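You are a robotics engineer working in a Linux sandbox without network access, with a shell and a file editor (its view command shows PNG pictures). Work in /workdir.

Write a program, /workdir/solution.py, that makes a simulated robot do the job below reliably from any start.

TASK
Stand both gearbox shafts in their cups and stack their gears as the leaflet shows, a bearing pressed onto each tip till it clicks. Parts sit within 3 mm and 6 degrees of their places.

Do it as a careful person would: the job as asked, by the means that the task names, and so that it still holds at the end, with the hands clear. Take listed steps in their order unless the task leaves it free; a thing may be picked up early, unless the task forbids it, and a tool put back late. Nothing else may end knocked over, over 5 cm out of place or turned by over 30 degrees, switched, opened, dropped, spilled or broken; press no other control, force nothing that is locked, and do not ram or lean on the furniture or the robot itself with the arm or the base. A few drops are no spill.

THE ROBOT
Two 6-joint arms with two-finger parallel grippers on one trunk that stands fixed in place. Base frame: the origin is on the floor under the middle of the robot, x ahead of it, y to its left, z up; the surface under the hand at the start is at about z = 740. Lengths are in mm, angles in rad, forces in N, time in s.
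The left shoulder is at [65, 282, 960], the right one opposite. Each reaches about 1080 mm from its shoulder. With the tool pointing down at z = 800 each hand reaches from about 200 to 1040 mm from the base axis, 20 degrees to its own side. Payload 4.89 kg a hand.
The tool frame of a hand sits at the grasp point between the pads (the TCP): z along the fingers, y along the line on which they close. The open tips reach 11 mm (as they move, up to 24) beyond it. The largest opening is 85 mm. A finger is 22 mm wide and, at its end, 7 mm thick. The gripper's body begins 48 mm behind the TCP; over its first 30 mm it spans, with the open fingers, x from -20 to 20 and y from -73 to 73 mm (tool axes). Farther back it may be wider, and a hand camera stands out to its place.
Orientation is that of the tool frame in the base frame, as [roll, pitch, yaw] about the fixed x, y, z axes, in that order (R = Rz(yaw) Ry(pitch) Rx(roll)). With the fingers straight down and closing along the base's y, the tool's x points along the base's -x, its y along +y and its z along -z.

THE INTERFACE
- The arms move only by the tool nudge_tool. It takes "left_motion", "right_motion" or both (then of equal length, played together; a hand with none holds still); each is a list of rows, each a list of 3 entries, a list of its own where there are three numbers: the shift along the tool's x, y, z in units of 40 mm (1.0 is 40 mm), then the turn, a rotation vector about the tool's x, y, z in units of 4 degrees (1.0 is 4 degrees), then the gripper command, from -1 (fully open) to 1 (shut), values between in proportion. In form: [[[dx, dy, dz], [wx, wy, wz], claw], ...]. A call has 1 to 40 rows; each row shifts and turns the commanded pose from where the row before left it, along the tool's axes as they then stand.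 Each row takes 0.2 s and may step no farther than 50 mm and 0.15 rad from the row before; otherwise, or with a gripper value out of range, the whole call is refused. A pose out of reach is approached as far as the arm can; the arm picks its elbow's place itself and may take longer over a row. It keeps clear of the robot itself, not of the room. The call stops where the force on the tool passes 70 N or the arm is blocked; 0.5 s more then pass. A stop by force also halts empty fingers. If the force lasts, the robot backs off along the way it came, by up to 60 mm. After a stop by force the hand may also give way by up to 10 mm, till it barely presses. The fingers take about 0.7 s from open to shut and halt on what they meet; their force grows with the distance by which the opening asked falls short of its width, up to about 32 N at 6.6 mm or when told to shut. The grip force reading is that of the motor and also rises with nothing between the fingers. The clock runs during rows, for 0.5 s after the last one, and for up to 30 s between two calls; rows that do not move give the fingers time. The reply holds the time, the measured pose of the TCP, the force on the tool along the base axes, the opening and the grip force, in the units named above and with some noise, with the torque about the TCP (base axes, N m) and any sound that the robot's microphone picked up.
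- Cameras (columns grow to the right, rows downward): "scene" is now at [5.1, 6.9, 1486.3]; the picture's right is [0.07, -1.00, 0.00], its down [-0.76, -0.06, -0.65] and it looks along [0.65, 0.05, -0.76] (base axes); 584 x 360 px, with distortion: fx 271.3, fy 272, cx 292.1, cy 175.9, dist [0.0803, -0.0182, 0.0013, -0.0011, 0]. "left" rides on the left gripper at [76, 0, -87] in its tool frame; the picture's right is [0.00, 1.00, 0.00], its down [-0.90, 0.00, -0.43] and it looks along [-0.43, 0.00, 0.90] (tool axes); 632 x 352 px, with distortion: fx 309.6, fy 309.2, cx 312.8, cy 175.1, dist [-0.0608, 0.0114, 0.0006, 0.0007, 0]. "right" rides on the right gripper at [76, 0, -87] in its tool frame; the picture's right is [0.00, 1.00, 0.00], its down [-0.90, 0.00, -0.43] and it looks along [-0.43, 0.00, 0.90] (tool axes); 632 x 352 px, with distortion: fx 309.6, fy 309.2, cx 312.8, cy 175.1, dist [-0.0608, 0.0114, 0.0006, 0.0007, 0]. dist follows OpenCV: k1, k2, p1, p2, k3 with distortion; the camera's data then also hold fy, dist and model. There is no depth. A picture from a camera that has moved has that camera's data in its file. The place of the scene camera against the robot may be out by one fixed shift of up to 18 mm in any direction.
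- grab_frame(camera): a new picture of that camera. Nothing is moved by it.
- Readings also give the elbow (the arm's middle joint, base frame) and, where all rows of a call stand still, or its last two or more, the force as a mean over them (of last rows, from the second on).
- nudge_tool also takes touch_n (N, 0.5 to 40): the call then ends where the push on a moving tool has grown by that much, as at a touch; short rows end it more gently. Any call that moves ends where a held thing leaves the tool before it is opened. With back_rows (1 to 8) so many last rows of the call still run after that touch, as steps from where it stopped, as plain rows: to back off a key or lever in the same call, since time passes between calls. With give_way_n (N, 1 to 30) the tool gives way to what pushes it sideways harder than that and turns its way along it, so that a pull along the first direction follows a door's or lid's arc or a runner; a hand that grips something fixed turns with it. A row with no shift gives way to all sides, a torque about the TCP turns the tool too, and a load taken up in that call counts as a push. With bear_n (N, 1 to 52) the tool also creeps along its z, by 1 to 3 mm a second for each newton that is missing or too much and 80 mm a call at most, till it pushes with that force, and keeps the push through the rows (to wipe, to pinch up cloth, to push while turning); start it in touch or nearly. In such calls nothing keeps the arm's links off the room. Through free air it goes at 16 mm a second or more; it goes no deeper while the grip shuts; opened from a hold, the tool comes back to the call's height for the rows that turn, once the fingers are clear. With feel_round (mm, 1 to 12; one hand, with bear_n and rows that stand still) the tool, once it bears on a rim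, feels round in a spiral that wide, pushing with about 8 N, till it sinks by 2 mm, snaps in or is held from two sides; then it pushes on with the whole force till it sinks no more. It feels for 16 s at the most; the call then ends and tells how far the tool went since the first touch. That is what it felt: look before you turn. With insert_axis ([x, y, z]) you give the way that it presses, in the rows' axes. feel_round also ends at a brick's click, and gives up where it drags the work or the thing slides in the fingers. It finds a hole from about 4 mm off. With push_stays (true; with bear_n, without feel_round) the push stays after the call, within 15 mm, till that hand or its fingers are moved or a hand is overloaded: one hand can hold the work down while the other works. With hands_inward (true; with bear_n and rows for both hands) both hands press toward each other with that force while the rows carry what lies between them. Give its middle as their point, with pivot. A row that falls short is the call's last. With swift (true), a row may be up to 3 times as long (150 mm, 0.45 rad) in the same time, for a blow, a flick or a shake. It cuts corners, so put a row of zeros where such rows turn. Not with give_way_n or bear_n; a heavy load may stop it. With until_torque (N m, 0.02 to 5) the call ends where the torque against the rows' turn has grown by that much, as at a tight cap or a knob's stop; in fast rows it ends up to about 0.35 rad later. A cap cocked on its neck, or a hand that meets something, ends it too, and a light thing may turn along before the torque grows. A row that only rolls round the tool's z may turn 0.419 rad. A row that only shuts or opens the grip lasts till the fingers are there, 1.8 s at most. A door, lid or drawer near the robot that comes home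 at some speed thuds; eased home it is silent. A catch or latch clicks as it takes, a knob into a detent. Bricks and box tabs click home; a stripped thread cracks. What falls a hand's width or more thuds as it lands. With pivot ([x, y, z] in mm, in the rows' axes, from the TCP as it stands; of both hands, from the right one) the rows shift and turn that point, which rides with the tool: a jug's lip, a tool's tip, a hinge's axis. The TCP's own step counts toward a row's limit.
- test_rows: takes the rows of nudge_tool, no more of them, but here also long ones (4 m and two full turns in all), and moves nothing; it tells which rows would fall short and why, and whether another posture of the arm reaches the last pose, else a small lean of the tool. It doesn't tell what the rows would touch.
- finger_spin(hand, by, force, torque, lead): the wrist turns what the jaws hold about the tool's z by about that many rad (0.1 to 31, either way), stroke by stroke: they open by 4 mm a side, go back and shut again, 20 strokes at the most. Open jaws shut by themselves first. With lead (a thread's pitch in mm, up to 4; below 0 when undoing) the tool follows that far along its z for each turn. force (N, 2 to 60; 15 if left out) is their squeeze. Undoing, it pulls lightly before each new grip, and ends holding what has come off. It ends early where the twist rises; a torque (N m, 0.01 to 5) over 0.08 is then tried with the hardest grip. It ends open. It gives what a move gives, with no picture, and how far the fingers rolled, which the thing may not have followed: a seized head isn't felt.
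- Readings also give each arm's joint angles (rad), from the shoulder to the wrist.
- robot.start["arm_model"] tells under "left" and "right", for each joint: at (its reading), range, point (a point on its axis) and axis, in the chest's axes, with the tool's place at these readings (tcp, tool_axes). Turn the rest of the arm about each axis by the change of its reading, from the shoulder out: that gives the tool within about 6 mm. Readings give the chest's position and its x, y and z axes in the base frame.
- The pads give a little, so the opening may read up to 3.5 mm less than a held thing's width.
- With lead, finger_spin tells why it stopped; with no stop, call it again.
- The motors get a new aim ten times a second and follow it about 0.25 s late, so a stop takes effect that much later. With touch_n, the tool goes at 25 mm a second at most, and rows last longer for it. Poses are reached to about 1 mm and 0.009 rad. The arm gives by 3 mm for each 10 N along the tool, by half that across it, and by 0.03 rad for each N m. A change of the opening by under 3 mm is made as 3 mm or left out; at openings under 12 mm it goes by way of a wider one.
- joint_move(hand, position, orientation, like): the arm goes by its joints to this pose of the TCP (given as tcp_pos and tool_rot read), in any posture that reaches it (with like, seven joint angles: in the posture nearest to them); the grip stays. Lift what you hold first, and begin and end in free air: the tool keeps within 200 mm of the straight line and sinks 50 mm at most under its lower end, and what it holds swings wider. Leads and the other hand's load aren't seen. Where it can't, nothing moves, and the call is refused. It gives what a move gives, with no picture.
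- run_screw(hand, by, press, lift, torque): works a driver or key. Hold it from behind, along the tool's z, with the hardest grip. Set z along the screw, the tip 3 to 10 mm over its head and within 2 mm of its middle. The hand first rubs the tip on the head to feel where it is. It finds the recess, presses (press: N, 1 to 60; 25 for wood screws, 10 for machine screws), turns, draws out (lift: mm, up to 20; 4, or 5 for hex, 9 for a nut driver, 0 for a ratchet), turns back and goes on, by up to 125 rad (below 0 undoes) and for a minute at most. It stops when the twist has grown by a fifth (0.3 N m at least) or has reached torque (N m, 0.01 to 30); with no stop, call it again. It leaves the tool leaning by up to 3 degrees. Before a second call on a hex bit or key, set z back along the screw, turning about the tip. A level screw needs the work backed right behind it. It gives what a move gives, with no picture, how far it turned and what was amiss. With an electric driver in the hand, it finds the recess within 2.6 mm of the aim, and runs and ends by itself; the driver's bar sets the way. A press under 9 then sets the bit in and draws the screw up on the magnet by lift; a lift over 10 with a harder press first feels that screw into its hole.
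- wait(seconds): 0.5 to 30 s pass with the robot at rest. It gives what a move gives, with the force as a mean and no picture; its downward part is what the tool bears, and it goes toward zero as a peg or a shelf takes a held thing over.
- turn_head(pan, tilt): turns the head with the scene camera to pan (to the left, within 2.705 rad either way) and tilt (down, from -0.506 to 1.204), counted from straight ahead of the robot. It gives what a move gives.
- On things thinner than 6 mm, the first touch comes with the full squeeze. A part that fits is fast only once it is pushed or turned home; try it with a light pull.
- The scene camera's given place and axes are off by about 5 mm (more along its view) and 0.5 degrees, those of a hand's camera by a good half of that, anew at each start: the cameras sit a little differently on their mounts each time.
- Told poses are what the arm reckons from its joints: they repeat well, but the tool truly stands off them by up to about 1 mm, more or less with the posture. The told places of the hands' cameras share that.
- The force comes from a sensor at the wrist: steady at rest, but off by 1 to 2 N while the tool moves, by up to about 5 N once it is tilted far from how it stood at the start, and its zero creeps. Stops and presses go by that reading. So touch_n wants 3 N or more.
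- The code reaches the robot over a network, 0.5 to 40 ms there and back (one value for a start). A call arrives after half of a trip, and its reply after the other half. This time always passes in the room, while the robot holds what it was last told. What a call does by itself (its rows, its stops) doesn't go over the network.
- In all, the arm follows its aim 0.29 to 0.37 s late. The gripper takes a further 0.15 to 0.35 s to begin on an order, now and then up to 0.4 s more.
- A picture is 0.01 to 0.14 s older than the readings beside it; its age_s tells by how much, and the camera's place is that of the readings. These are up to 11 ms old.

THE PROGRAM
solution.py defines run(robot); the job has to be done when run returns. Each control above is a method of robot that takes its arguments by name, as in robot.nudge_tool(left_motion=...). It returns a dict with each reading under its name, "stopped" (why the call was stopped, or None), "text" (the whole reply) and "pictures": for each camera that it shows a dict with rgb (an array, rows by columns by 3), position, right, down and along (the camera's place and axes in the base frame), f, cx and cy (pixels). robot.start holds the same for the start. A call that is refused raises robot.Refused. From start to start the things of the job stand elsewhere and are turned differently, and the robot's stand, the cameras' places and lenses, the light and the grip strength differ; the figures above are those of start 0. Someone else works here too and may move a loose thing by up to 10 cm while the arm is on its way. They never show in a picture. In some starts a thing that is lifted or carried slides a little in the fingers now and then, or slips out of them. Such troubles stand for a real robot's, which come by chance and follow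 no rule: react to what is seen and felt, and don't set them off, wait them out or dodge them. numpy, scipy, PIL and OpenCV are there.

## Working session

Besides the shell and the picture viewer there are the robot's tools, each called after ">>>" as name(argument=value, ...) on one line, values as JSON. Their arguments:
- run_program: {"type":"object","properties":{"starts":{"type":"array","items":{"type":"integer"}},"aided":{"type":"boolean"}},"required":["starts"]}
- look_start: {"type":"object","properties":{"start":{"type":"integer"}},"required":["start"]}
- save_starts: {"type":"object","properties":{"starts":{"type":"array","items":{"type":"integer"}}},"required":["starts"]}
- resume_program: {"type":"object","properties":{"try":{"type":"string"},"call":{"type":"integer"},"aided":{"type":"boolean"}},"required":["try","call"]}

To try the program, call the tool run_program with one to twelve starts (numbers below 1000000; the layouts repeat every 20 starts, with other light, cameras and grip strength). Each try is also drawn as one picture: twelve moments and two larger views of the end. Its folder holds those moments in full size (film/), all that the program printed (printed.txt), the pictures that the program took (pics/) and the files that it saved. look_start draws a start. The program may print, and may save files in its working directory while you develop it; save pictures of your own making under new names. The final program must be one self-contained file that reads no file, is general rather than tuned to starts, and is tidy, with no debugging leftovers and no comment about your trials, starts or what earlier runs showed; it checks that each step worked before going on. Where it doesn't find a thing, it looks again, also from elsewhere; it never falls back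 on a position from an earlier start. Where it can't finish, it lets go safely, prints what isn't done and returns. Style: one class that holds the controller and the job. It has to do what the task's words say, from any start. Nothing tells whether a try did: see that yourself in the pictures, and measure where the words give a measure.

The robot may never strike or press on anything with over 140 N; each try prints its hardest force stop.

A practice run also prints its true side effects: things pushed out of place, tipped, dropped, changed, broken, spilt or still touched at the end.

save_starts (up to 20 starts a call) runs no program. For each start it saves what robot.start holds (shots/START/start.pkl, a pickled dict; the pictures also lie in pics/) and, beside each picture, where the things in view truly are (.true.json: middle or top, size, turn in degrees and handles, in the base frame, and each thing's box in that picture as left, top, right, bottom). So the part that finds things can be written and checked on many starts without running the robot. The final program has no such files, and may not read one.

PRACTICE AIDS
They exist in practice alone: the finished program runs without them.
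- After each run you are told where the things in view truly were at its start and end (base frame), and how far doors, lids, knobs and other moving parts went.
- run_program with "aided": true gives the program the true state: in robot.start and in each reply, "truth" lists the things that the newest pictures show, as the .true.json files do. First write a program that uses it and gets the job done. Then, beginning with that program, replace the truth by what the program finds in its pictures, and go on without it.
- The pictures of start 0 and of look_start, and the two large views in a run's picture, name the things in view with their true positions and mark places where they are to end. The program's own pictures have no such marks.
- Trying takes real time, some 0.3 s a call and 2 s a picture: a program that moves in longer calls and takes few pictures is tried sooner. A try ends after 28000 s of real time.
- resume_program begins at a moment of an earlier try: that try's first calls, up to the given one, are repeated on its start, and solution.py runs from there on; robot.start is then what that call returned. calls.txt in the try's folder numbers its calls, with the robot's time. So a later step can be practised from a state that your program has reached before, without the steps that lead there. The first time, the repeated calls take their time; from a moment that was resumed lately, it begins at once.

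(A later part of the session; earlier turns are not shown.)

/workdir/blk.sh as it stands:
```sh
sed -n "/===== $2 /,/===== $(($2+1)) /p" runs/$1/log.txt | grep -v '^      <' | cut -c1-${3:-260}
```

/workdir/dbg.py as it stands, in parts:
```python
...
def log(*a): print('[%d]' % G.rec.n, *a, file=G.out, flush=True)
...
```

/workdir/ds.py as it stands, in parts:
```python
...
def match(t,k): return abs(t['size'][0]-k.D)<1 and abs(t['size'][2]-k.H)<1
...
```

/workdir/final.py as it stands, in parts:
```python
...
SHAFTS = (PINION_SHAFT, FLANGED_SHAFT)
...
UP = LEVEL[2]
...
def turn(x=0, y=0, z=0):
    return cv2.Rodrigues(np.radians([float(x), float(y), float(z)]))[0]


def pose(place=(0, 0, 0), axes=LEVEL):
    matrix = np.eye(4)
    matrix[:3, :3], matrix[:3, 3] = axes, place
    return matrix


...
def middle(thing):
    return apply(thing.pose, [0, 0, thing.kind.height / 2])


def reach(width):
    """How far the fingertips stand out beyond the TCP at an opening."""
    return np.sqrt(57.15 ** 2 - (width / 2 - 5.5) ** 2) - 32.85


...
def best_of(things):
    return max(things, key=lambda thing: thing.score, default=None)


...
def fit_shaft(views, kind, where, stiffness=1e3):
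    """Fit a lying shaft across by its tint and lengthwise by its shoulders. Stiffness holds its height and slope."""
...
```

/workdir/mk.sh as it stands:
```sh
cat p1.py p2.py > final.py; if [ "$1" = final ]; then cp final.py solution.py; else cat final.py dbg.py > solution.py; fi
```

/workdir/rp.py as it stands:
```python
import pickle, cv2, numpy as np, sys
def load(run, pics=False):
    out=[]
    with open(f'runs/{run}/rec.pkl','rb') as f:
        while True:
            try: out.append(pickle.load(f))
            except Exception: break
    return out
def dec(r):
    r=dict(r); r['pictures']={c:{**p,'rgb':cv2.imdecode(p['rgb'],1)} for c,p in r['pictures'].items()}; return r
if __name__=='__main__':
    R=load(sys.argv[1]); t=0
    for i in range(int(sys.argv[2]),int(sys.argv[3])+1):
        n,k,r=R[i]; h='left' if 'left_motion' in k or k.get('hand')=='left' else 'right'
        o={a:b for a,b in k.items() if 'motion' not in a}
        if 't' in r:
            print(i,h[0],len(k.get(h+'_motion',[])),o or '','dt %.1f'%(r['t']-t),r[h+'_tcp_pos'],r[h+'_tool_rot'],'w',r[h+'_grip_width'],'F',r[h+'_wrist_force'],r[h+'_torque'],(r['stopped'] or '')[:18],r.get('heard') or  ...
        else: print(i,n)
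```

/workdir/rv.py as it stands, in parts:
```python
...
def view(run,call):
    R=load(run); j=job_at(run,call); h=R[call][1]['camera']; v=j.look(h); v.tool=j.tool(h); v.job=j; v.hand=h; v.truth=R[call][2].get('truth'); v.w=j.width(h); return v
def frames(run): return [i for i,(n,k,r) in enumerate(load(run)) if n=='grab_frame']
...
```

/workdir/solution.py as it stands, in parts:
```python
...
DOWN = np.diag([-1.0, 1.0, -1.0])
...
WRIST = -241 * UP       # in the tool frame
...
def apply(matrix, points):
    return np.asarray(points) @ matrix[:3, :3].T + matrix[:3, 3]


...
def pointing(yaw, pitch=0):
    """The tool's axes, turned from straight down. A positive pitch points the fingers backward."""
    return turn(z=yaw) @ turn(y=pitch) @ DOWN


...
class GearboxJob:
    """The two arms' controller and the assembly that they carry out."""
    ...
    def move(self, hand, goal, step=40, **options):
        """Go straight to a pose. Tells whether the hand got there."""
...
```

```bash
cd /workdir; python - <<'EOF'
from rp import load
R=load('022_start2')
for i,(n,k,r) in enumerate(R):
    if 'left_grip_width' in r and (r['left_grip_width'] in (36.0,18.8,24.4) or r['left_grip_force']>25):
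        print(i,[round((1-x[2])*42.5,1) for x in k['left_motion']],r['left_grip_width'],r['left_grip_force'],r['t']-R[i-1][2].get('t',0),r['stopped'], [l for l in r['text'].splitlines() if ':' not in l[:26]][:3])
EOF
sh blk.sh 020_start18 0 200 | grep -v touch | head -60; grep -A3 "notice" runs/020_start18/log.txt | grep shaft | head; grep "^      <.*shaft" runs/020_start18/log.txt
```

```text
11 [0.0] 28.0 35.1 1.4000000000000004 None ["left joints allow a turn about the tool's z of: [3.142, -2.793]"]
12 [0.0, 0.0, 0.0, 0.0, 0.0, 0.0, 0.0, 0.0] 28.0 34.3 2.3000000000000007 None ["left joints allow a turn about the tool's z of: [3.142, -2.793]"]
13 [0.0, 0.0, 0.0, 0.0, 0.0, 0.0] 28.0 34.9 1.8000000000000007 None ["left joints allow a turn about the tool's z of: [3.142, -2.793]"]
14 [0.0, 0.0, 0.0, 0.0, 0.0, 0.0, 0.0] 28.0 35.3 2.0 None ["left joints allow a turn about the tool's z of: [3.491, -2.443]"]
15 [0.0, 0.0, 0.0, 0.0, 0.0, 0.0, 0.0] 28.0 34.4 2.0 None ["left joints allow a turn about the tool's z of: [3.491, -2.443]"]
100 [26.0, 26.0, 26.0, 26.0, 26.0, 26.0] 36.0 0.1 1.2000000000000028 stopped in row 5 (left hand): the held thing left the tool; the commanded pose is now the measured one ["left joints allow a turn about the tool's z of: [3.491, -2.443]", 'stopped in row 5 (left hand): the held thing left the tool; the commanded pose is now the measured one']
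114 [27.5] 18.8 0.1 1.9000000000000057 None ["left joints allow a turn about the tool's z of: [3.491, -2.443]"]
130 [26.5, 26.5, 26.5, 26.5, 26.5, 26.5] 24.4 0.1 1.1000000000000227 stopped in row 4 (left hand): the held thing left the tool; the commanded pose is now the measured one ["left joints allow a turn about the tool's z of: [3.491, -2.443]", 'stopped in row 4 (left hand): the held thing left the tool; the commanded pose is now the measured one']
144 [26.5] 27.6 32.3 2.5 stopped in row 1 (left hand): the held thing left the tool; the commanded pose is now the measured one ["left joints allow a turn about the tool's z of: [3.491, -2.443]", 'stopped in row 1 (left hand): the held thing left the tool; the commanded pose is now the measured one']
145 [26.5, 26.5, 26.5, 26.5, 26.5, 26.5] 36.0 0.1 1.0 stopped in row 3 (left hand): the held thing left the tool; the commanded pose is now the measured one ["left joints allow a turn about the tool's z of: [3.491, -2.443]", 'stopped in row 3 (left hand): the held thing left the tool; the commanded pose is now the measured one']
[85] ===== 0 pinion shaft t 137.5
[92] inspect_shaft <pinion shaft [814.7 -38.8 764. ] lean[-93.7   1.4] s0.43 err[ 0.7 -0.8  2. ]/92> -> (<pinion shaft [814.6 -39.4 763.2] lean[-95.3   0.5] s0.46 err[ 0.6 -1.4  1.2]/92>,(v,v,v))  
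[92] plan_grasp  -> <yaw 89 lean[-47.    0.2] open 25 room 3.1 cost 2.3 z 776.2>  
[102] gauge_shaft <pinion shaft [814.6 -39.4 762.5] lean[-91.7   0.5] s0.46 err[ 0.6 -1.4  0.5]/92> <yaw 89 lean[-47.    0.2] open 25 room 3.1 cost 2.3 z 776.2> -> None  
[102] plan_grasp  -> <yaw 89 lean[-47.    0.2] open 25 room 3.1 cost 2.3 z 775.8>  
[107] last_look  -> <pinion shaft [815.5 -37.7 762.5] lean[-91.7   1.6] s0.38 err[1.5 0.3 0.5]/92>  
[109] pick  -> True <pinion shaft [814.8 -38.1 778.1] lean[-91.6   0.4] s0.00 err[-0.2 -0.1  0.1]/91> in hand [-0.9  0.  19.6] 
[111]     ! thud   [720.7, -51.7, 977.2]
[113] DROP pinion shaft 0.64
[113] deliver 0 -> False  
[120] notice (v,v) -> None missing []
[126] inspect_shaft <pinion shaft [ 811.2 -191.2  774.6] lean[99.4  7.6] s0.42> -> (<pinion shaft [ 816.4 -188.1  765.9] lean[101.3   3.8] s0.30 err[ 0.4 13.9  2.9]/92>,(v,v,v))  
[126] plan_grasp  -> <yaw -87 lean[ 0. -0.] open 25 room -0.3 cost 59.8 z 780.6>  
[135] gauge_shaft <pinion shaft [ 816.4 -188.1  770.5] lean[101.9   3.8] s0.30> <yaw -87 lean[ 0. -0.] open 25 room -0.3 cost 59.8 z 780.6> -> None  
[135] plan_grasp  -> <yaw -87 lean[ 0. -0.] open 25 room -0.3 cost 59.6 z 785.0>  
[141] last_look  -> <pinion shaft [ 816.2 -187.5  770.6] lean[101.9   3.4] s0.21>  
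[143] pick  -> True <pinion shaft [ 816.4 -187.6  787.2] lean[101.9   4.3] s0.00> in hand [17.4  0.  14.8] 
[143] deliver 0 -> False  
[150]       feel left 23.7 h -31.3 F [0.4, -0.6, -3.1] [0.05, 0.07, 0.01] <pinion shaft [ 465.3 -181.8  762.2] lean[90.  -0.2] s0.00 err[-0.7 14.2  3.2]/81> in hand [17.4  0.  14.8]
[150] lay_down  -> None  
[157] notice (v,v) -> None missing []
[163] inspect_shaft <pinion shaft [ 476.9 -192.1  742.8] lean[97.5 -3.1] s0.28 err[ 3.9  8.9 -9.2]/96> -> (None,(v,v,v))  
[163] notice (v,v,v) -> None missing []
[169] inspect_shaft <pinion shaft [ 473.4 -203.7  753.8] lean[94.6 -2.6] s0.40 err[ 0.4 -2.7  1.8]/96> -> (<pinion shaft [ 474.  -203.7  751.4] lean[95.8 -3.2] s0.40 err[ 1.  -2.7 -0.6]/96>,(v,v,v))  
[169] plan_grasp  -> <yaw -91 lean[47.  -1.6] open 36 room 4.4 cost 2.1 z 767.3>  
[178] gauge_shaft <pinion shaft [ 474.  -203.7  750.4] lean[95.7 -3.2] s0.40 err[ 1.  -2.7 -1.6]/96> <yaw -91 lean[47.  -1.6] open 36 room 4.4 cost 2.1 z 767.3> -> None  
[178] plan_grasp  -> <yaw -91 lean[47.  -1.6] open 36 room 4.4 cost 2.8 z 767.3>  
[183] last_look  -> None  
[185] pick  -> False  
[192] inspect_shaft <pinion shaft [ 474.  -203.7  750.4] lean[95.7 -3.2] s0.40 err[ 1.  -2.7 -1.6]/96> -> (<pinion shaft [ 473.8 -204.1  750.8] lean[94.9 -4.4] s0.39 err[ 0.8 -3.1 -1.2]/96>,(v,v,v))  
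[192] plan_grasp  -> <yaw -92 lean[46.9 -2.2] open 36 room 3.3 cost 7.3 z 766.7>  
[201] gauge_shaft <pinion shaft [ 473.8 -204.1  750.5] lean[95.2 -4.4] s0.39 err[ 0.8 -3.1 -1.5]/96> <yaw -92 lean[46.9 -2.2] open 36 room 3.3 cost 7.3 z 766.7> -> None  
[201] plan_grasp  -> <yaw -92 lean[46.9 -2.2] open 36 room 4.5 cost 7.5 z 767.3>  
[206] last_look  -> None  
[208] pick  -> False  
[215] inspect_shaft <pinion shaft [ 473.8 -204.1  750.5] lean[95.2 -4.4] s0.39 err[ 0.8 -3.1 -1.5]/96> -> (<pinion shaft [ 474.  -204.4  750.3] lean[95.6 -3.8] s0.38 err[ 1.  -3.4 -1.7]/96>,(v,v,v))  
[215] plan_grasp  -> <yaw -92 lean[47.  -1.9] open 36 room 3.5 cost 10.1 z 766.8>  
[224] gauge_shaft <pinion shaft [ 474.  -204.4  750.5] lean[95.2 -3.8] s0.38 err[ 1.  -3.4 -1.5]/96> <yaw -92 lean[47.  -1.9] open 36 room 3.5 cost 10.1 z 766.8> -> None  
[224] plan_grasp  -> <yaw -92 lean[47.  -1.9] open 36 room 3.8 cost 10.1 z 767.0>  
[229] last_look  -> None  
[231] pick  -> False  
[238] inspect_shaft <pinion shaft [ 474.  -204.4  750.5] lean[95.2 -3.8] s0.38 err[ 1.  -3.4 -1.5]/96> -> (<pinion shaft [ 473.9 -203.7  751.5] lean[96.2 -3.9] s0.40 err[ 0.9 -2.7 -0.5]/96>,(v,v,v))  
[238] plan_grasp  -> <yaw -92 lean[47.  -1.9] open 36 room 5.9 cost 13.5 z 768.0>  
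[247] gauge_shaft <pinion shaft [ 473.9 -203.8  750.4] lean[95.4 -3.8] s0.40 err[ 0.9 -2.8 -1.6]/96> <yaw -92 lean[47.  -1.9] open 36 room 5.9 cost 13.5 z 768.0> -> None  
[247] plan_grasp  -> <yaw -92 lean[47.  -1.9] open 36 room 4.3 cost 13.5 z 767.2>  
[252] last_look  -> None  
[254] pick  -> False  
[261] inspect_shaft <pinion shaft [ 473.9 -203.8  750.4] lean[95.4 -3.8] s0.40 err[ 0.9 -2.8 -1.6]/96> -> (<pinion shaft [ 473.6 -204.2  751.9] lean[95.8 -3.7] s0.40 err[ 0.6 -3.2 -0.1]/96>,(v,v,v))  
[261] plan_grasp  -> <yaw -92 lean[47.  -1.8] open 36 room 4.8 cost 15.4 z 767.4>  
[270] gauge_shaft <pinion shaft [ 473.6 -204.2  750.3] lean[95.2 -3.6] s0.40 err[ 1.6 -3.2 -1.7]/96> <yaw -92 lean[47.  -1.8] open 36 room 4.8 cost 15.4 z 767.4> -> None  
[270] plan_grasp  -> <yaw -92 lean[47.  -1.8] open 36 room 3.4 cost 16.1 z 766.8>  
[275] last_look  -> None  
[277] pick  -> False  
[284] inspect_shaft <pinion shaft [ 473.6 -204.2  750.3] lean[95.2 -3.6] s0.40 err[ 0.6 -3.2 -1.7]/96> -> (<pinion shaft [ 473.7 -203.9  752.2] lean[96.  -3.7] s0.38 err[ 0.7 -2.9  0.2]/96>,(v,v,v))  
[284] plan_grasp  -> <yaw -92 lean[47.  -1.8] open 36 room 3.4 cost 18.1 z 766.8>  
[293] gauge_shaft <pinion shaft [ 473.7 -203.9  750.6] lean[95.5 -3.6] s0.38 err[ 1.7 -2.9 -1.4]/96> <yaw -92 lean[47.  -1.8] open 36 room 3.4 cost 18.1 z 766.8> -> None  
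[293] plan_grasp  -> <yaw -92 lean[47.  -1.8] open 36 room 4.4 cost 19.5 z 767.3>  
[298] last_look  -> None  
[300] pick  -> False  
[307] inspect_shaft <pinion shaft [ 473.7 -203.9  750.6] lean[95.5 -3.6] s0.38 err[ 0.7 -2.9 -1.4]/96> -> (<pinion shaft [ 473.9 -204.   751.7] lean[95.7 -3.7] s0.40 err[ 0.9 -3.  -0.3]/96>,(v,v,v))  
      <flanged shaft [ 816.9 -201.   763.3] lean[99.   7.3] s0.44 err[0.9 1.  0.3]/92>
      <pinion shaft [814.7 -38.8 764. ] lean[-93.7   1.4] s0.43 err[ 0.7 -0.8  2. ]/92>
      <flanged shaft [ 816.9 -201.   763.3] lean[99.   7.3] s0.44 err[0.9 1.  0.3]/92>
      <flanged shaft [ 816.9 -201.   763.3] lean[99.   7.3] s0.44>
      <flanged shaft [ 816.9 -201.   763.3] lean[99.   7.3] s0.44>
      <flanged shaft [ 816.9 -201.   763.3] lean[99.   7.3] s0.44 err[0.9 1.  0.3]/92>
      <pinion shaft [814.7 -38.8 764. ] lean[-93.7   1.4] s0.43 err[ 0.7 -0.8  2. ]/92>
      <flanged shaft [ 816.9 -201.   763.3] lean[99.   7.3] s0.44 err[0.9 1.  0.3]/92>
      <pinion shaft [ 811.2 -191.2  774.6] lean[99.4  7.6] s0.42> 5s
      <flanged shaft [ 816.9 -201.   763.3] lean[99.   7.3] s0.44>
      <pinion shaft [ 476.9 -192.1  742.8] lean[97.5 -3.1] s0.28 err[ 3.9  8.9 -9.2]/96> 3s
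      <flanged shaft [ 816.9 -201.   763.3] lean[99.   7.3] s0.44>
      <pinion shaft [ 473.4 -203.7  753.8] lean[94.6 -2.6] s0.40 err[ 0.4 -2.7  1.8]/96> 8s
```

```bash
cd /workdir; sh mk.sh; cat > t20.py <<'EOF'
from rv import *
import sys
for run in [r.split('/')[1] for r in sorted(glob.glob('runs/020_*'))][int(sys.argv[1])::2]:
    fr=frames(run); n=0
    for l in open(f'runs/{run}/log.txt'):
        m=re.match(r'\[(\d+)\] inspect_shaft <(.*?) \[(.*?)\] lean\[(.*?)\]',l)
        if m and n<6:
            n+=1; c=int(m[1]); vs=[view(run,x) for x in [f for f in fr if f<=c][-3:]]
            where=pose(np.array(m[3].split(),float),turn(*np.array(m[4].split(),float)))@pose(-59*UP)
            fs=[fit_shaft(vs,k,where,1e-3) for k in SHAFTS]
            b=best_of(fs); f2=[fit_shaft(vs,k,b.pose,1e-3) for k in SHAFTS]
            t=min([t for t in vs[-1].truth if 'shaft' in t['name'][-5:]],key=lambda t:norm(middle(b)-t['centre']))
            print(run,c,m[2][:3],t['name'][:3],'%.2f %.2f | %.2f %.2f'%tuple(f.score for f in fs+f2),middle(b)-t['centre'],'' if b.kind.name==t['name'] else 'WRONG',flush=True)
EOF
python t20.py 0 > o0.txt & python t20.py 1 > o1.txt; wait; cat o0.txt o1.txt
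```

```text
020_start12 92 pin pin 0.47 0.37 | 0.47 0.37 [ 1.32 -0.12  0.28] 
020_start12 130 fla fla 0.45 0.59 | 0.45 0.59 [ 0.8   0.19 -1.6 ] 
020_start16 92 pin pin 0.44 0.35 | 0.45 0.35 [ 1.16 -0.43  1.15] 
020_start16 131 fla fla 0.42 0.52 | 0.43 0.53 [ 0.5   0.19 -0.56] 
020_start2 91 pin pin 0.44 0.34 | 0.44 0.34 [ 1.16 -0.54 -0.22] 
020_start2 129 fla fla 0.48 0.64 | 0.47 0.65 [ 0.3   0.27 -1.71] 
020_start4 91 pin pin 0.42 0.30 | 0.43 0.30 [ 0.93 -0.66  0.86] 
020_start4 141 fla fla 0.48 0.60 | 0.42 0.61 [ 0.04  0.44 -0.18] 
020_start6 92 pin pin 0.45 0.35 | 0.45 0.35 [ 0.81 -0.14 -1.19] 
020_start6 145 fla fla 0.41 0.47 | 0.41 0.47 [ 0.41  1.56 -0.02] 
020_start8 91 pin pin 0.51 0.36 | 0.51 0.36 [ 1.03 -1.06  0.72] 
020_start8 129 fla fla 0.49 0.64 | 0.50 0.64 [ 0.11  0.05 -0.59] 
020_start13 91 pin pin 0.44 0.30 | 0.44 0.30 [ 0.66 -0.95  1.25] 
020_start13 155 fla fla 0.46 0.58 | 0.47 0.58 [-0.59  0.25 -0.76] 
020_start18 92 pin pin 0.46 0.34 | 0.46 0.34 [ 0.65 -1.46  1.16] 
020_start18 126 pin fla 0.30 0.25 | 0.29 0.24 [ 0.37 13.83  2.89] WRONG
020_start18 163 pin fla 0.15 0.16 | 0.14 0.18 [ 1.95 14.82 -0.92] 
020_start18 169 pin fla 0.41 0.49 | 0.40 0.49 [ 0.76 -1.84 -1.15] 
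020_start18 192 pin fla 0.38 0.49 | 0.39 0.49 [ 0.4  -1.63 -0.06] 
020_start18 215 pin fla 0.38 0.48 | 0.38 0.48 [ 0.83 -2.14 -1.52] 
020_start3 91 pin pin 0.43 0.35 | 0.43 0.35 [ 0.75 -0.37 -0.1 ] 
020_start3 127 fla fla 0.47 0.58 | 0.46 0.59 [ 0.24  0.66 -1.22] 
020_start5 91 pin pin 0.45 0.34 | 0.45 0.34 [ 1.28 -1.19  0.73] 
020_start5 123 pin pin 0.38 0.29 | 0.36 0.31 [ 0.74 -0.17 -1.98] 
020_start5 158 pin pin 0.44 0.33 | 0.44 0.33 [ 1.01  0.34 -2.9 ] 
020_start5 196 fla fla 0.43 0.52 | 0.46 0.51 [0.47 0.98 1.29] 
020_start5 231 fla fla 0.29 0.34 | 0.27 0.33 [1.22 1.57 0.41] 
020_start5 254 fla fla 0.39 0.52 | 0.38 0.51 [1.27 0.68 0.55] 
020_start7 91 pin pin 0.49 0.36 | 0.49 0.36 [ 1.06 -0.58  0.54] 
020_start7 123 pin pin 0.49 0.39 | 0.48 0.39 [-0.54 -0.58 -1.77] 
020_start7 158 pin pin 0.46 0.35 | 0.46 0.35 [ 0.6  -0.14 -1.44] 
020_start7 194 fla fla 0.47 0.62 | 0.46 0.62 [-0.24  0.34 -0.43] 
020_start7 227 fla fla 0.49 0.58 | 0.49 0.58 [-0.24 -0.17  0.54] 
020_start9 91 pin pin 0.55 0.37 | 0.55 0.37 [ 0.77 -1.1  -0.28] 
020_start9 123 pin pin 0.54 0.37 | 0.54 0.37 [ 0.13 -1.29  0.81] 
020_start9 157 pin pin 0.50 0.35 | 0.50 0.35 [ 0.8 -0.8 -2.7] 
020_start9 193 fla fla 0.46 0.64 | 0.46 0.64 [-0.05 -0.34 -1.02] 
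020_start9 227 fla fla 0.38 0.70 | 0.38 0.70 [-0.01 -0.13 -0.17] 
020_start9 263 fla fla 0.39 0.53 | 0.39 0.53 [ 1.01  0.06 -3.98] 
```

```bash
cd /workdir; sh blk.sh 020_start5 16 220; sh blk.sh 020_start7 16 220 | tail -12; sh blk.sh 020_start4 14 220 | tail -18; sh blk.sh 020_start8 10 220 | tail -12; sh blk.sh 020_start13 0 220 | tail -14;  sh blk.sh 020_start13 1 220 | tail -12
```

```text
[717] ===== 16 thrust washer t 1165.6
[722] inspect_ring <thrust washer [ 545.6 -160.4  764.1] lean[0. 0.] s0.61 err[ 0.6 -0.4  0.1]> -> (<thrust washer [ 545.7 -160.3  763.7] lean[0. 0.] s0.80 err[ 0.7 -0.3 -0.3]>,(v,v))  
[722] plan_grasp  -> <yaw 0 lean[ 0. -0.] open 37 room 3.9 cost 0.0 z 783.2>  
[726] last_look  -> <thrust washer [ 546.4 -160.3  763.7] lean[0. 0.] s0.44 err[ 1.4 -0.3 -0.3]>  
[728] pick  -> True <thrust washer [ 545.9 -159.7  779.5] lean[0.1 0.1] s0.00 err[ 0.9  0.3 -0.5]/1> in hand [-0.6  0.  20.1] 
[732] follow_load v -> None <thrust washer [635.5 -74.9 896. ] lean[ 0.1 -0. ] s0.00 err[ 1.5  0.1 -1. ]/1> in hand [-1.   0.  20.1] 
[732] follow_stand v -> True [635.1 -20.9 793.4] 
[734] enter 1 88 72.0 6 -> (0,0)  
[734] pass_shoulder 1 72.0 (0,0) -> None  
[734] deliver 1 -> True  
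[740] touch right [635.  -75.9 893.4] 34.0 19.5 # -> 867.0  
[740] excess right thrust washer 1 -> 2.6  
[748] jog right thrust washer 1 71.6 22 -> None  
[752] touch right [635.  -75.9 893.4] 34.0 19.5 # -> 866.8  
[752] excess right thrust washer 1 -> 2.4  
[760] jog right thrust washer 1 71.4 22 -> None  
[764] touch right [635.  -75.9 893.4] 34.0 19.5 # -> 866.8  
[764] excess right thrust washer 1 -> 2.4  
[772] jog right thrust washer 1 71.4 -15 -> None  
[776] touch right [635.  -75.9 893.4] 34.0 19.5 # -> 866.6  
[776] excess right thrust washer 1 -> 2.2  
[784] jog right thrust washer 1 71.2 30 -> None  
[788] touch right [635.  -75.9 893.4] 34.0 19.5 # -> 864.5  
[788] excess right thrust washer 1 -> 0.1  
[788] ===== 17 bearing t 1273.5
[802] pick  -> True <thrust washer [ 518.7 -128.4  765.4] lean[-0.  -0.1] s0.00 err[ 0.7 -0.4  0.4]> in hand [ 0.2  0.  23.1] 6s
[805] follow_load v -> None <thrust washer [585.4 -74.8 895.6] lean[ 0.1 -0.1] s0.00 err[ 0.4  0.2 -0.4]> in hand [ 0.1  0.  23.1] 
[805] follow_stand v -> True [584.5 -20.4 793.1] 
[807] enter 1 88 72.0 6 -> (0,0)  
[807] pass_shoulder 1 72.0 (0,0) -> None  
[807] deliver 1 -> True  
[813] touch right [584.5 -75.4 893.1] 34.0 19.5 # -> 866.5  
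[813] excess right thrust washer 1 -> 2.4  
[821] jog right thrust washer 1 71.4 22 -> None  
[825] touch right [584.5 -75.4 893.1] 34.0 19.5 # -> 864.0  
[825] excess right thrust washer 1 -> -0.1  
[825] ===== 17 bearing t 1380.8
[481] follow_load v -> None <plain gear [635.3 -74.8 900.6] lean[-0.1 -0. ] s0.00 err[0.3 0.2 0.6]> in hand [ 0.3  0.2 17.9] 
[481] follow_stand v -> True [634.8 -20.6 793.1] 
[484]       feel left 23.5 h 71.5 F [0.7, -0.7, 1.6] [0.11, 0.14, 0.02] <plain gear [634.8 -75.8 870.6] lean[-0.1 -0. ] s0.00 err[-0.2  0.2  0.6]> in hand [ 0.3  0.2 17.9]
[484] enter 1 88 48.0 6 -> (0,0)  
[488]       feel left 23.1 h 71.1 F [1.1, -0.6, -1.5] [0.1, 0.15, 0.0] <plain gear [635.1 -75.7 870.2] lean[-0.1 -0. ] s0.00 err[0.1 0.3 0.2]> in hand [ 0.3  0.2 17.9]
[492]       feel left 21.3 h 69.3 F [0.5, -0.3, 2.1] [0.07, 0.11, -0.01] <plain gear [635.  -75.  868.4] lean[-0.1  0. ] s0.00 err[-0.  -0.   0.4]> in hand [ 0.3  0.2 17.9]
[496]       feel left 23.5 h 71.5 F [1.0, 0.3, 1.5] [0.0, 0.14, -0.01] <plain gear [635.8 -75.1 870.6] lean[-0.1  0.1] s0.00 err[-0.2 -0.1  0.6]> in hand [ 0.3  0.2 17.9]
[500]       feel left 23.2 h 71.2 F [1.8, -0.4, 1.3] [0.07, 0.25, 0.01] <plain gear [634.2 -75.5 870.3] lean[-0.1  0.1] s0.00 err[0.2 0.5 0.3]> in hand [ 0.3  0.2 17.9]
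[504]       feel left 23.2 h 71.2 F [1.0, -0.4, 1.1] [0.06, 0.1, 0.0] <plain gear [635.5 -74.6 870.3] lean[-0.1  0.1] s0.00 err[0.5 0.4 0.3]/1> in hand [ 0.3  0.2 17.9]
[508]       feel left 23.6 h 71.6 F [0.7, -0.3, 0.7] [0.05, 0.09, -0.01] <plain gear [635.5 -76.5 870.7] lean[-0.1  0.1] s0.00 err[0.5 0.5 0.7]/1> in hand [ 0.3  0.2 17.9]
[508] pass_shoulder 1 48.0 (0,0) -> None  
[508] deliver 1 -> True  
[514] touch right [634.7 -75.6 893.1] 48.0 19.5 # -> 876.3  
[514] excess right plain gear 1 -> 26.2  
[522] jog right plain gear 1 71.2 22 -> None  
[526] touch right [634.7 -75.6 893.1] 48.0 19.5 # -> 850.1  
[526] excess right plain gear 1 -> -0.0  
[526] ===== 15 large plain gear t 859.9
[398] follow_load v -> None <large drilled gear [633.5 -25.4 901.1] lean[-0.1  0.1] s0.00 err[ 1.5  0.6 -0.9]> in hand [-1.1  0.1 18.9] 
[398] follow_stand v -> True [634.9  30.2 793.4] 
[400]       feel left 2.0 h 20.8 F [-0.1, -0.5, -1.4] [0.07, -0.01, 0.03] <large drilled gear [633.4 -24.9 820.2] lean[-0.1  0.1] s0.00 err[ 1.4  0.1 -0.8]> in hand [-1.1  0.1 18.9]
[400] enter 1 88 19.3 6 -> (0,0)  
[400] pass_shoulder 1 19.3 (0,0) -> None  
[400] deliver 1 -> True  
[406] touch right [634.7 -24.8 893.4] 90.0 40 # -> 815.1  
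[406] excess right large drilled gear 1 -> 6.7  
[412] jog right large drilled gear 1 9.7 22 -> None  
[416] touch right [634.7 -24.8 893.4] 90.0 40 # -> 808.5  
[416] excess right large drilled gear 1 -> 0.1  
[416] ===== 11 thrust washer t 713.3
[111] follow_load v -> None <pinion shaft [585.  134.3 862. ] lean[-0.1 -0.1] s0.00 err[ 0.  -0.7  1. ]/1> in hand [-0.6  0.  20.2] 
[111] follow_stand v -> True [585.1  79.8 793. ] 
[115]       feel left 25.5 h -3.5 F [-1.7, 5.9, -2.0] [-0.48, -0.01, -0.56] <pinion shaft [584.6 134.7 848.5] lean[0.1 0.1] s0.00 err[-0.4 -0.3  0.5]> in hand [-0.6  0.  20.2]
[119]       feel left 27.9 h -1.1 F [-1.8, 4.3, -0.6] [-0.4, 0.02, -0.45] <pinion shaft [586.4 134.2 850.9] lean[0. 0.] s0.00 err[-0.6 -0.8  0.9]> in hand [-0.6  0.  20.2]
[123]       feel left 26.2 h -2.8 F [-1.6, 4.6, -1.0] [-0.42, -0.03, -0.48] <pinion shaft [583.8 134.7 849.2] lean[0. 0.] s0.00 err[-0.2 -0.3  1.2]/1> in hand [-0.6  0.  20.2]
[127]       feel left 26.7 h -2.3 F [-1.9, 4.3, -0.4] [-0.51, 0.02, -0.52] <pinion shaft [585.2 135.4 849.7] lean[-0.1  0.1] s0.00 err[ 0.2 -0.6  0.7]/1> in hand [-0.6  0.  20.2]
[131]       feel left 26.9 h -2.1 F [-1.4, 4.7, 0.4] [-0.33, 0.02, -0.42] <pinion shaft [584.9 134.3 849.9] lean[0. 0.] s0.00 err[-0.1  0.3  0.9]/1> in hand [-0.6  0.  20.2]
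[135]       feel left 28.4 h -0.6 F [-3.2, 4.4, 0.7] [-0.44, 0.03, -0.48] <pinion shaft [587.  134.8 851.4] lean[-0.1  0.1] s0.00 err[-0.  -0.2  0.4]/1> in hand [-0.6  0.  20.2]
[141]       feel left 9.1 h -19.9 F [-0.7, 4.8, -1.5] [-0.45, -0.14, -0.49] <pinion shaft [583.2 134.8 832.1] lean[ 0.  -0.1] s0.00 err[ 0.2 -0.2  0.1]/2> in hand [-0.6  0.  20.2]
[141] enter 0 0 -29 10 -> (-2.6,0)  
[141] deliver 0 -> True  
[147] touch left [585.2 134.8 893. ] 17 0 # -> 880.3  
[147] excess left pinion shaft 0 -> -0.7  
[147] ===== 1 flanged shaft t 248.8
[176] follow_load v -> None <flanged shaft [584.9  24.8 860.9] lean[ 0.2 -0. ] s0.00 err[-0.1 -0.2 -1.1]/1> in hand [ 1.4 -0.  21.3] 
[176] follow_stand v -> True [584.9  79.9 793. ] 
[179]       feel left 24.4 h -4.7 F [0.9, -0.6, 0.9] [0.04, 0.37, 0.02] <flanged shaft [585.6  24.5 847.3] lean[ 0.2 -0. ] s0.00 err[ 0.6 -0.5 -0.7]> in hand [ 1.4 -0.  21.3]
[183]       feel left 25.4 h -3.6 F [0.7, 0.2, 1.6] [0.0, 0.42, -0.03] <flanged shaft [586.2  24.6 848.4] lean[ 0.2 -0. ] s0.00 err[ 0.2 -0.4 -0.6]> in hand [ 1.4 -0.  21.3]
[187]       feel left 24.8 h -4.0 F [2.1, 0.1, 2.6] [0.02, 0.28, -0.02] <flanged shaft [584.3  24.8 848. ] lean[ 0.3 -0.5] s0.00 err[ 0.3 -0.2 -1. ]/1> in hand [ 1.4 -0.  21.3]
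[191]       feel left 25.4 h -3.6 F [0.8, -1.3, 3.8] [0.01, 0.34, 0.03] <flanged shaft [585.   25.9 848.4] lean[0.1 0. ] s0.00 err[ 0.  -0.1 -0.6]> in hand [ 1.4 -0.  21.3]
[197]       feel left 17.0 h -12.1 F [0.7, 0.9, 1.0] [0.08, 0.5, -0.01] <flanged shaft [585.2  24.5 839.9] lean[0.1 0.1] s0.00 err[ 0.2  0.5 -1.1]/1> in hand [ 1.4 -0.  21.3]
[197] enter 1 0 -29 10 -> (0,-1.3)  
[197] deliver 1 -> True  
[203] touch right [584.8  24.9 893. ] 17 0 # -> 880.3  
[203] excess right flanged shaft 1 -> -0.7  
[203] ===== 2 thrust washer t 336.4
```

```bash
cd /workdir; cat > e13.py <<'EOF'

def run(robot):
    j = GearboxJob(robot); h = 'right'; out = []
    j.move(h, pose((500, -300, 900), DOWN))
    for y, x, (yaw, pitch) in itertools.product((60, -80, -220, -330, -440, -560), range(260, 521, 40), ((0, 0), (0, -30), (0, 20), (75, 0), (-75, 0))):
        goal = pose((x, y, 765), pointing(yaw, pitch)); s = inv(j.aim[h]) @ goal
        r = robot.test_rows(right_motion=[[(s[:3, 3] / 40).tolist(), (np.degrees(Rotation.from_matrix(s[:3, :3]).as_rotvec()) / 4).tolist(), 0]])
        out.append((x, y, yaw, pitch, norm(apply(goal, WRIST)[:2] - j.pivots[h]), r['text']))
    pickle.dump(out, open('reach.pkl', 'wb'))
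EOF
sh mk.sh; cat e13.py >> solution.py
```

```text
(no output)
```

>>> run_program(starts=[12], aided=true)

```text
start 12: the program ran to its end; ended at 3 s after 211 calls; force stops 0; side effects: none; picture: runs/023_start12/film.png
truly, at the start (base frame, mm): pinion shaft middle [714.0, -38.0, 762.0], turned 160.0 degrees; flanged shaft middle [716.0, -202.0, 763.0], turned 147.0 degrees; thrust washer middle [495.0, 20.0, 764.0], turned -90.0 degrees; drilled gear middle [467.0, -13.0, 755.0], turned 86.0 degrees; thrust washer middle [495.0, 80.0, 764.0], turned -90.0 degrees; necked gear middle [581.0, 57.0, 759.0], turned 79.0 degrees; shaft collar middle [384.0, 171.0, 744.0], turned -4.0 degrees; small gear middle [570.0, 195.0, 755.0], turned -90.0 degrees; thrust washer middle [495.0, 140.0, 764.0], turned -90.0 degrees; gear bush middle [558.0, -339.0, 755.0], turned 34.0 degrees; large drilled gear middle [638.0, -275.0, 755.0], turned -91.0 degrees; thrust washer middle [495.0, -260.0, 764.0], turned -90.0 degrees; necked gear middle [625.0, -386.0, 759.0], turned 169.0 degrees; shaft collar middle [448.0, -417.0, 750.0], turned -51.0 degrees; plain gear middle [570.0, -450.0, 755.0], turned -90.0 degrees; large plain gear middle [721.0, -426.0, 755.0], turned 61.0 degrees
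truly, at the end (base frame, mm): pinion shaft middle [714.0, -38.0, 762.0], turned 160.0 degrees; flanged shaft middle [716.0, -202.0, 763.0], turned 147.0 degrees; thrust washer middle [495.0, 20.0, 764.0], turned -90.0 degrees; drilled gear middle [467.0, -13.0, 755.0], turned 86.0 degrees; thrust washer middle [495.0, 80.0, 764.0], turned -90.0 degrees; necked gear middle [581.0, 57.0, 759.0], turned 79.0 degrees; shaft collar middle [384.0, 171.0, 744.0], turned -4.0 degrees; small gear middle [570.0, 195.0, 755.0], turned -90.0 degrees; thrust washer middle [495.0, 140.0, 764.0], turned -90.0 degrees; gear bush middle [558.0, -339.0, 755.0], turned 34.0 degrees; large drilled gear middle [638.0, -275.0, 755.0], turned -91.0 degrees; thrust washer middle [495.0, -260.0, 764.0], turned -90.0 degrees; necked gear middle [625.0, -386.0, 759.0], turned 169.0 degrees; shaft collar middle [448.0, -417.0, 750.0], turned -51.0 degrees; plain gear middle [570.0, -450.0, 755.0], turned -90.0 degrees; large plain gear middle [721.0, -426.0, 755.0], turned 61.0 degrees
```

```bash
cd /workdir; python - <<'EOF'
import pickle,collections,re
o=pickle.load(open('runs/023_start12/reach.pkl','rb'))
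print(collections.Counter(re.sub(r'[-\d.]+','N',t[-1])[:200] for t in o).most_common(6))
for cfg in ((0, 0), (0, -30), (0, 20), (75, 0), (-75, 0)):
    print(cfg)
    for y in (60, -80, -220, -330, -440, -560):
        print('%5d'%y,' '.join('%4d%s'%(t[4],'X' if 'short' in t[5] and 'no row' not in t[5] else ' ') for t in o if t[1]==y and t[2:4]==cfg))
EOF
```

```text
[('every row is in reach', 175), ("right hand would fall short: row N (row N: the arm would meet the robot's body; short by N mm and N rad; another posture of the arm reaches the last pose)", 18), ("right hand would fall short: row N (row N: the arm would meet the robot's body; short by N mm and N rad; no clear posture reaches the last pose from here; it does with the tool turned by [N, N, N] rad", 17)]
(0, 0)
   60  520   536   555   576   600   624   651 
  -80  394   416   440   466   495   524   556 
 -220  282   312   344   377   411   447   483 
 -330  219X  256X  294   332   371   410   449 
 -440  200X  240X  280   320   360   400   440 
 -560  244X  277   313   349   386   423   461 
(0, -30)
   60  486X  494   505   519   536   555   576 
  -80  349X  360   375   394   415   440   466 
 -220  215X  232X  255X  282   312   343   376 
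 -330  120X  149X  183X  218X  255X  293   331 
 -440   81X  121X  160X  200X  240X  280   320 
 -560  160X  184X  212X  243X  277X  312   348 
(0, 20)
   60  556   578   601   626   652   680   709 
  -80  442   468   496   526   557   590   623 
 -220  346   379   413   449   485   522   559 
 -330  296   334   373   412   451   490   530 
 -440  283   323   362   402   442   482   522 
 -560  315   351   388   426   464   502   540 
(75, 0)
   60  520   536   555   576   600   624   651 
  -80  394   416   440   466   495   524   556 
 -220  282   312   344   377   411   447   483 
 -330  219X  256X  294   332   371   410   449 
 -440  200X  240X  280   320   360   400   440 
 -560  244X  277   313   349   386   423   461 
(-75, 0)
   60  520   536   555   576   600   624   651 
  -80  394   416   440   466   495   524   556 
 -220  282   312   344   377   411   447   483 
 -330  219X  256X  294   332   371   410   449 
 -440  200X  240X  280   320   360   400   440 
 -560  244X  277   313   349   386   423   461 
```

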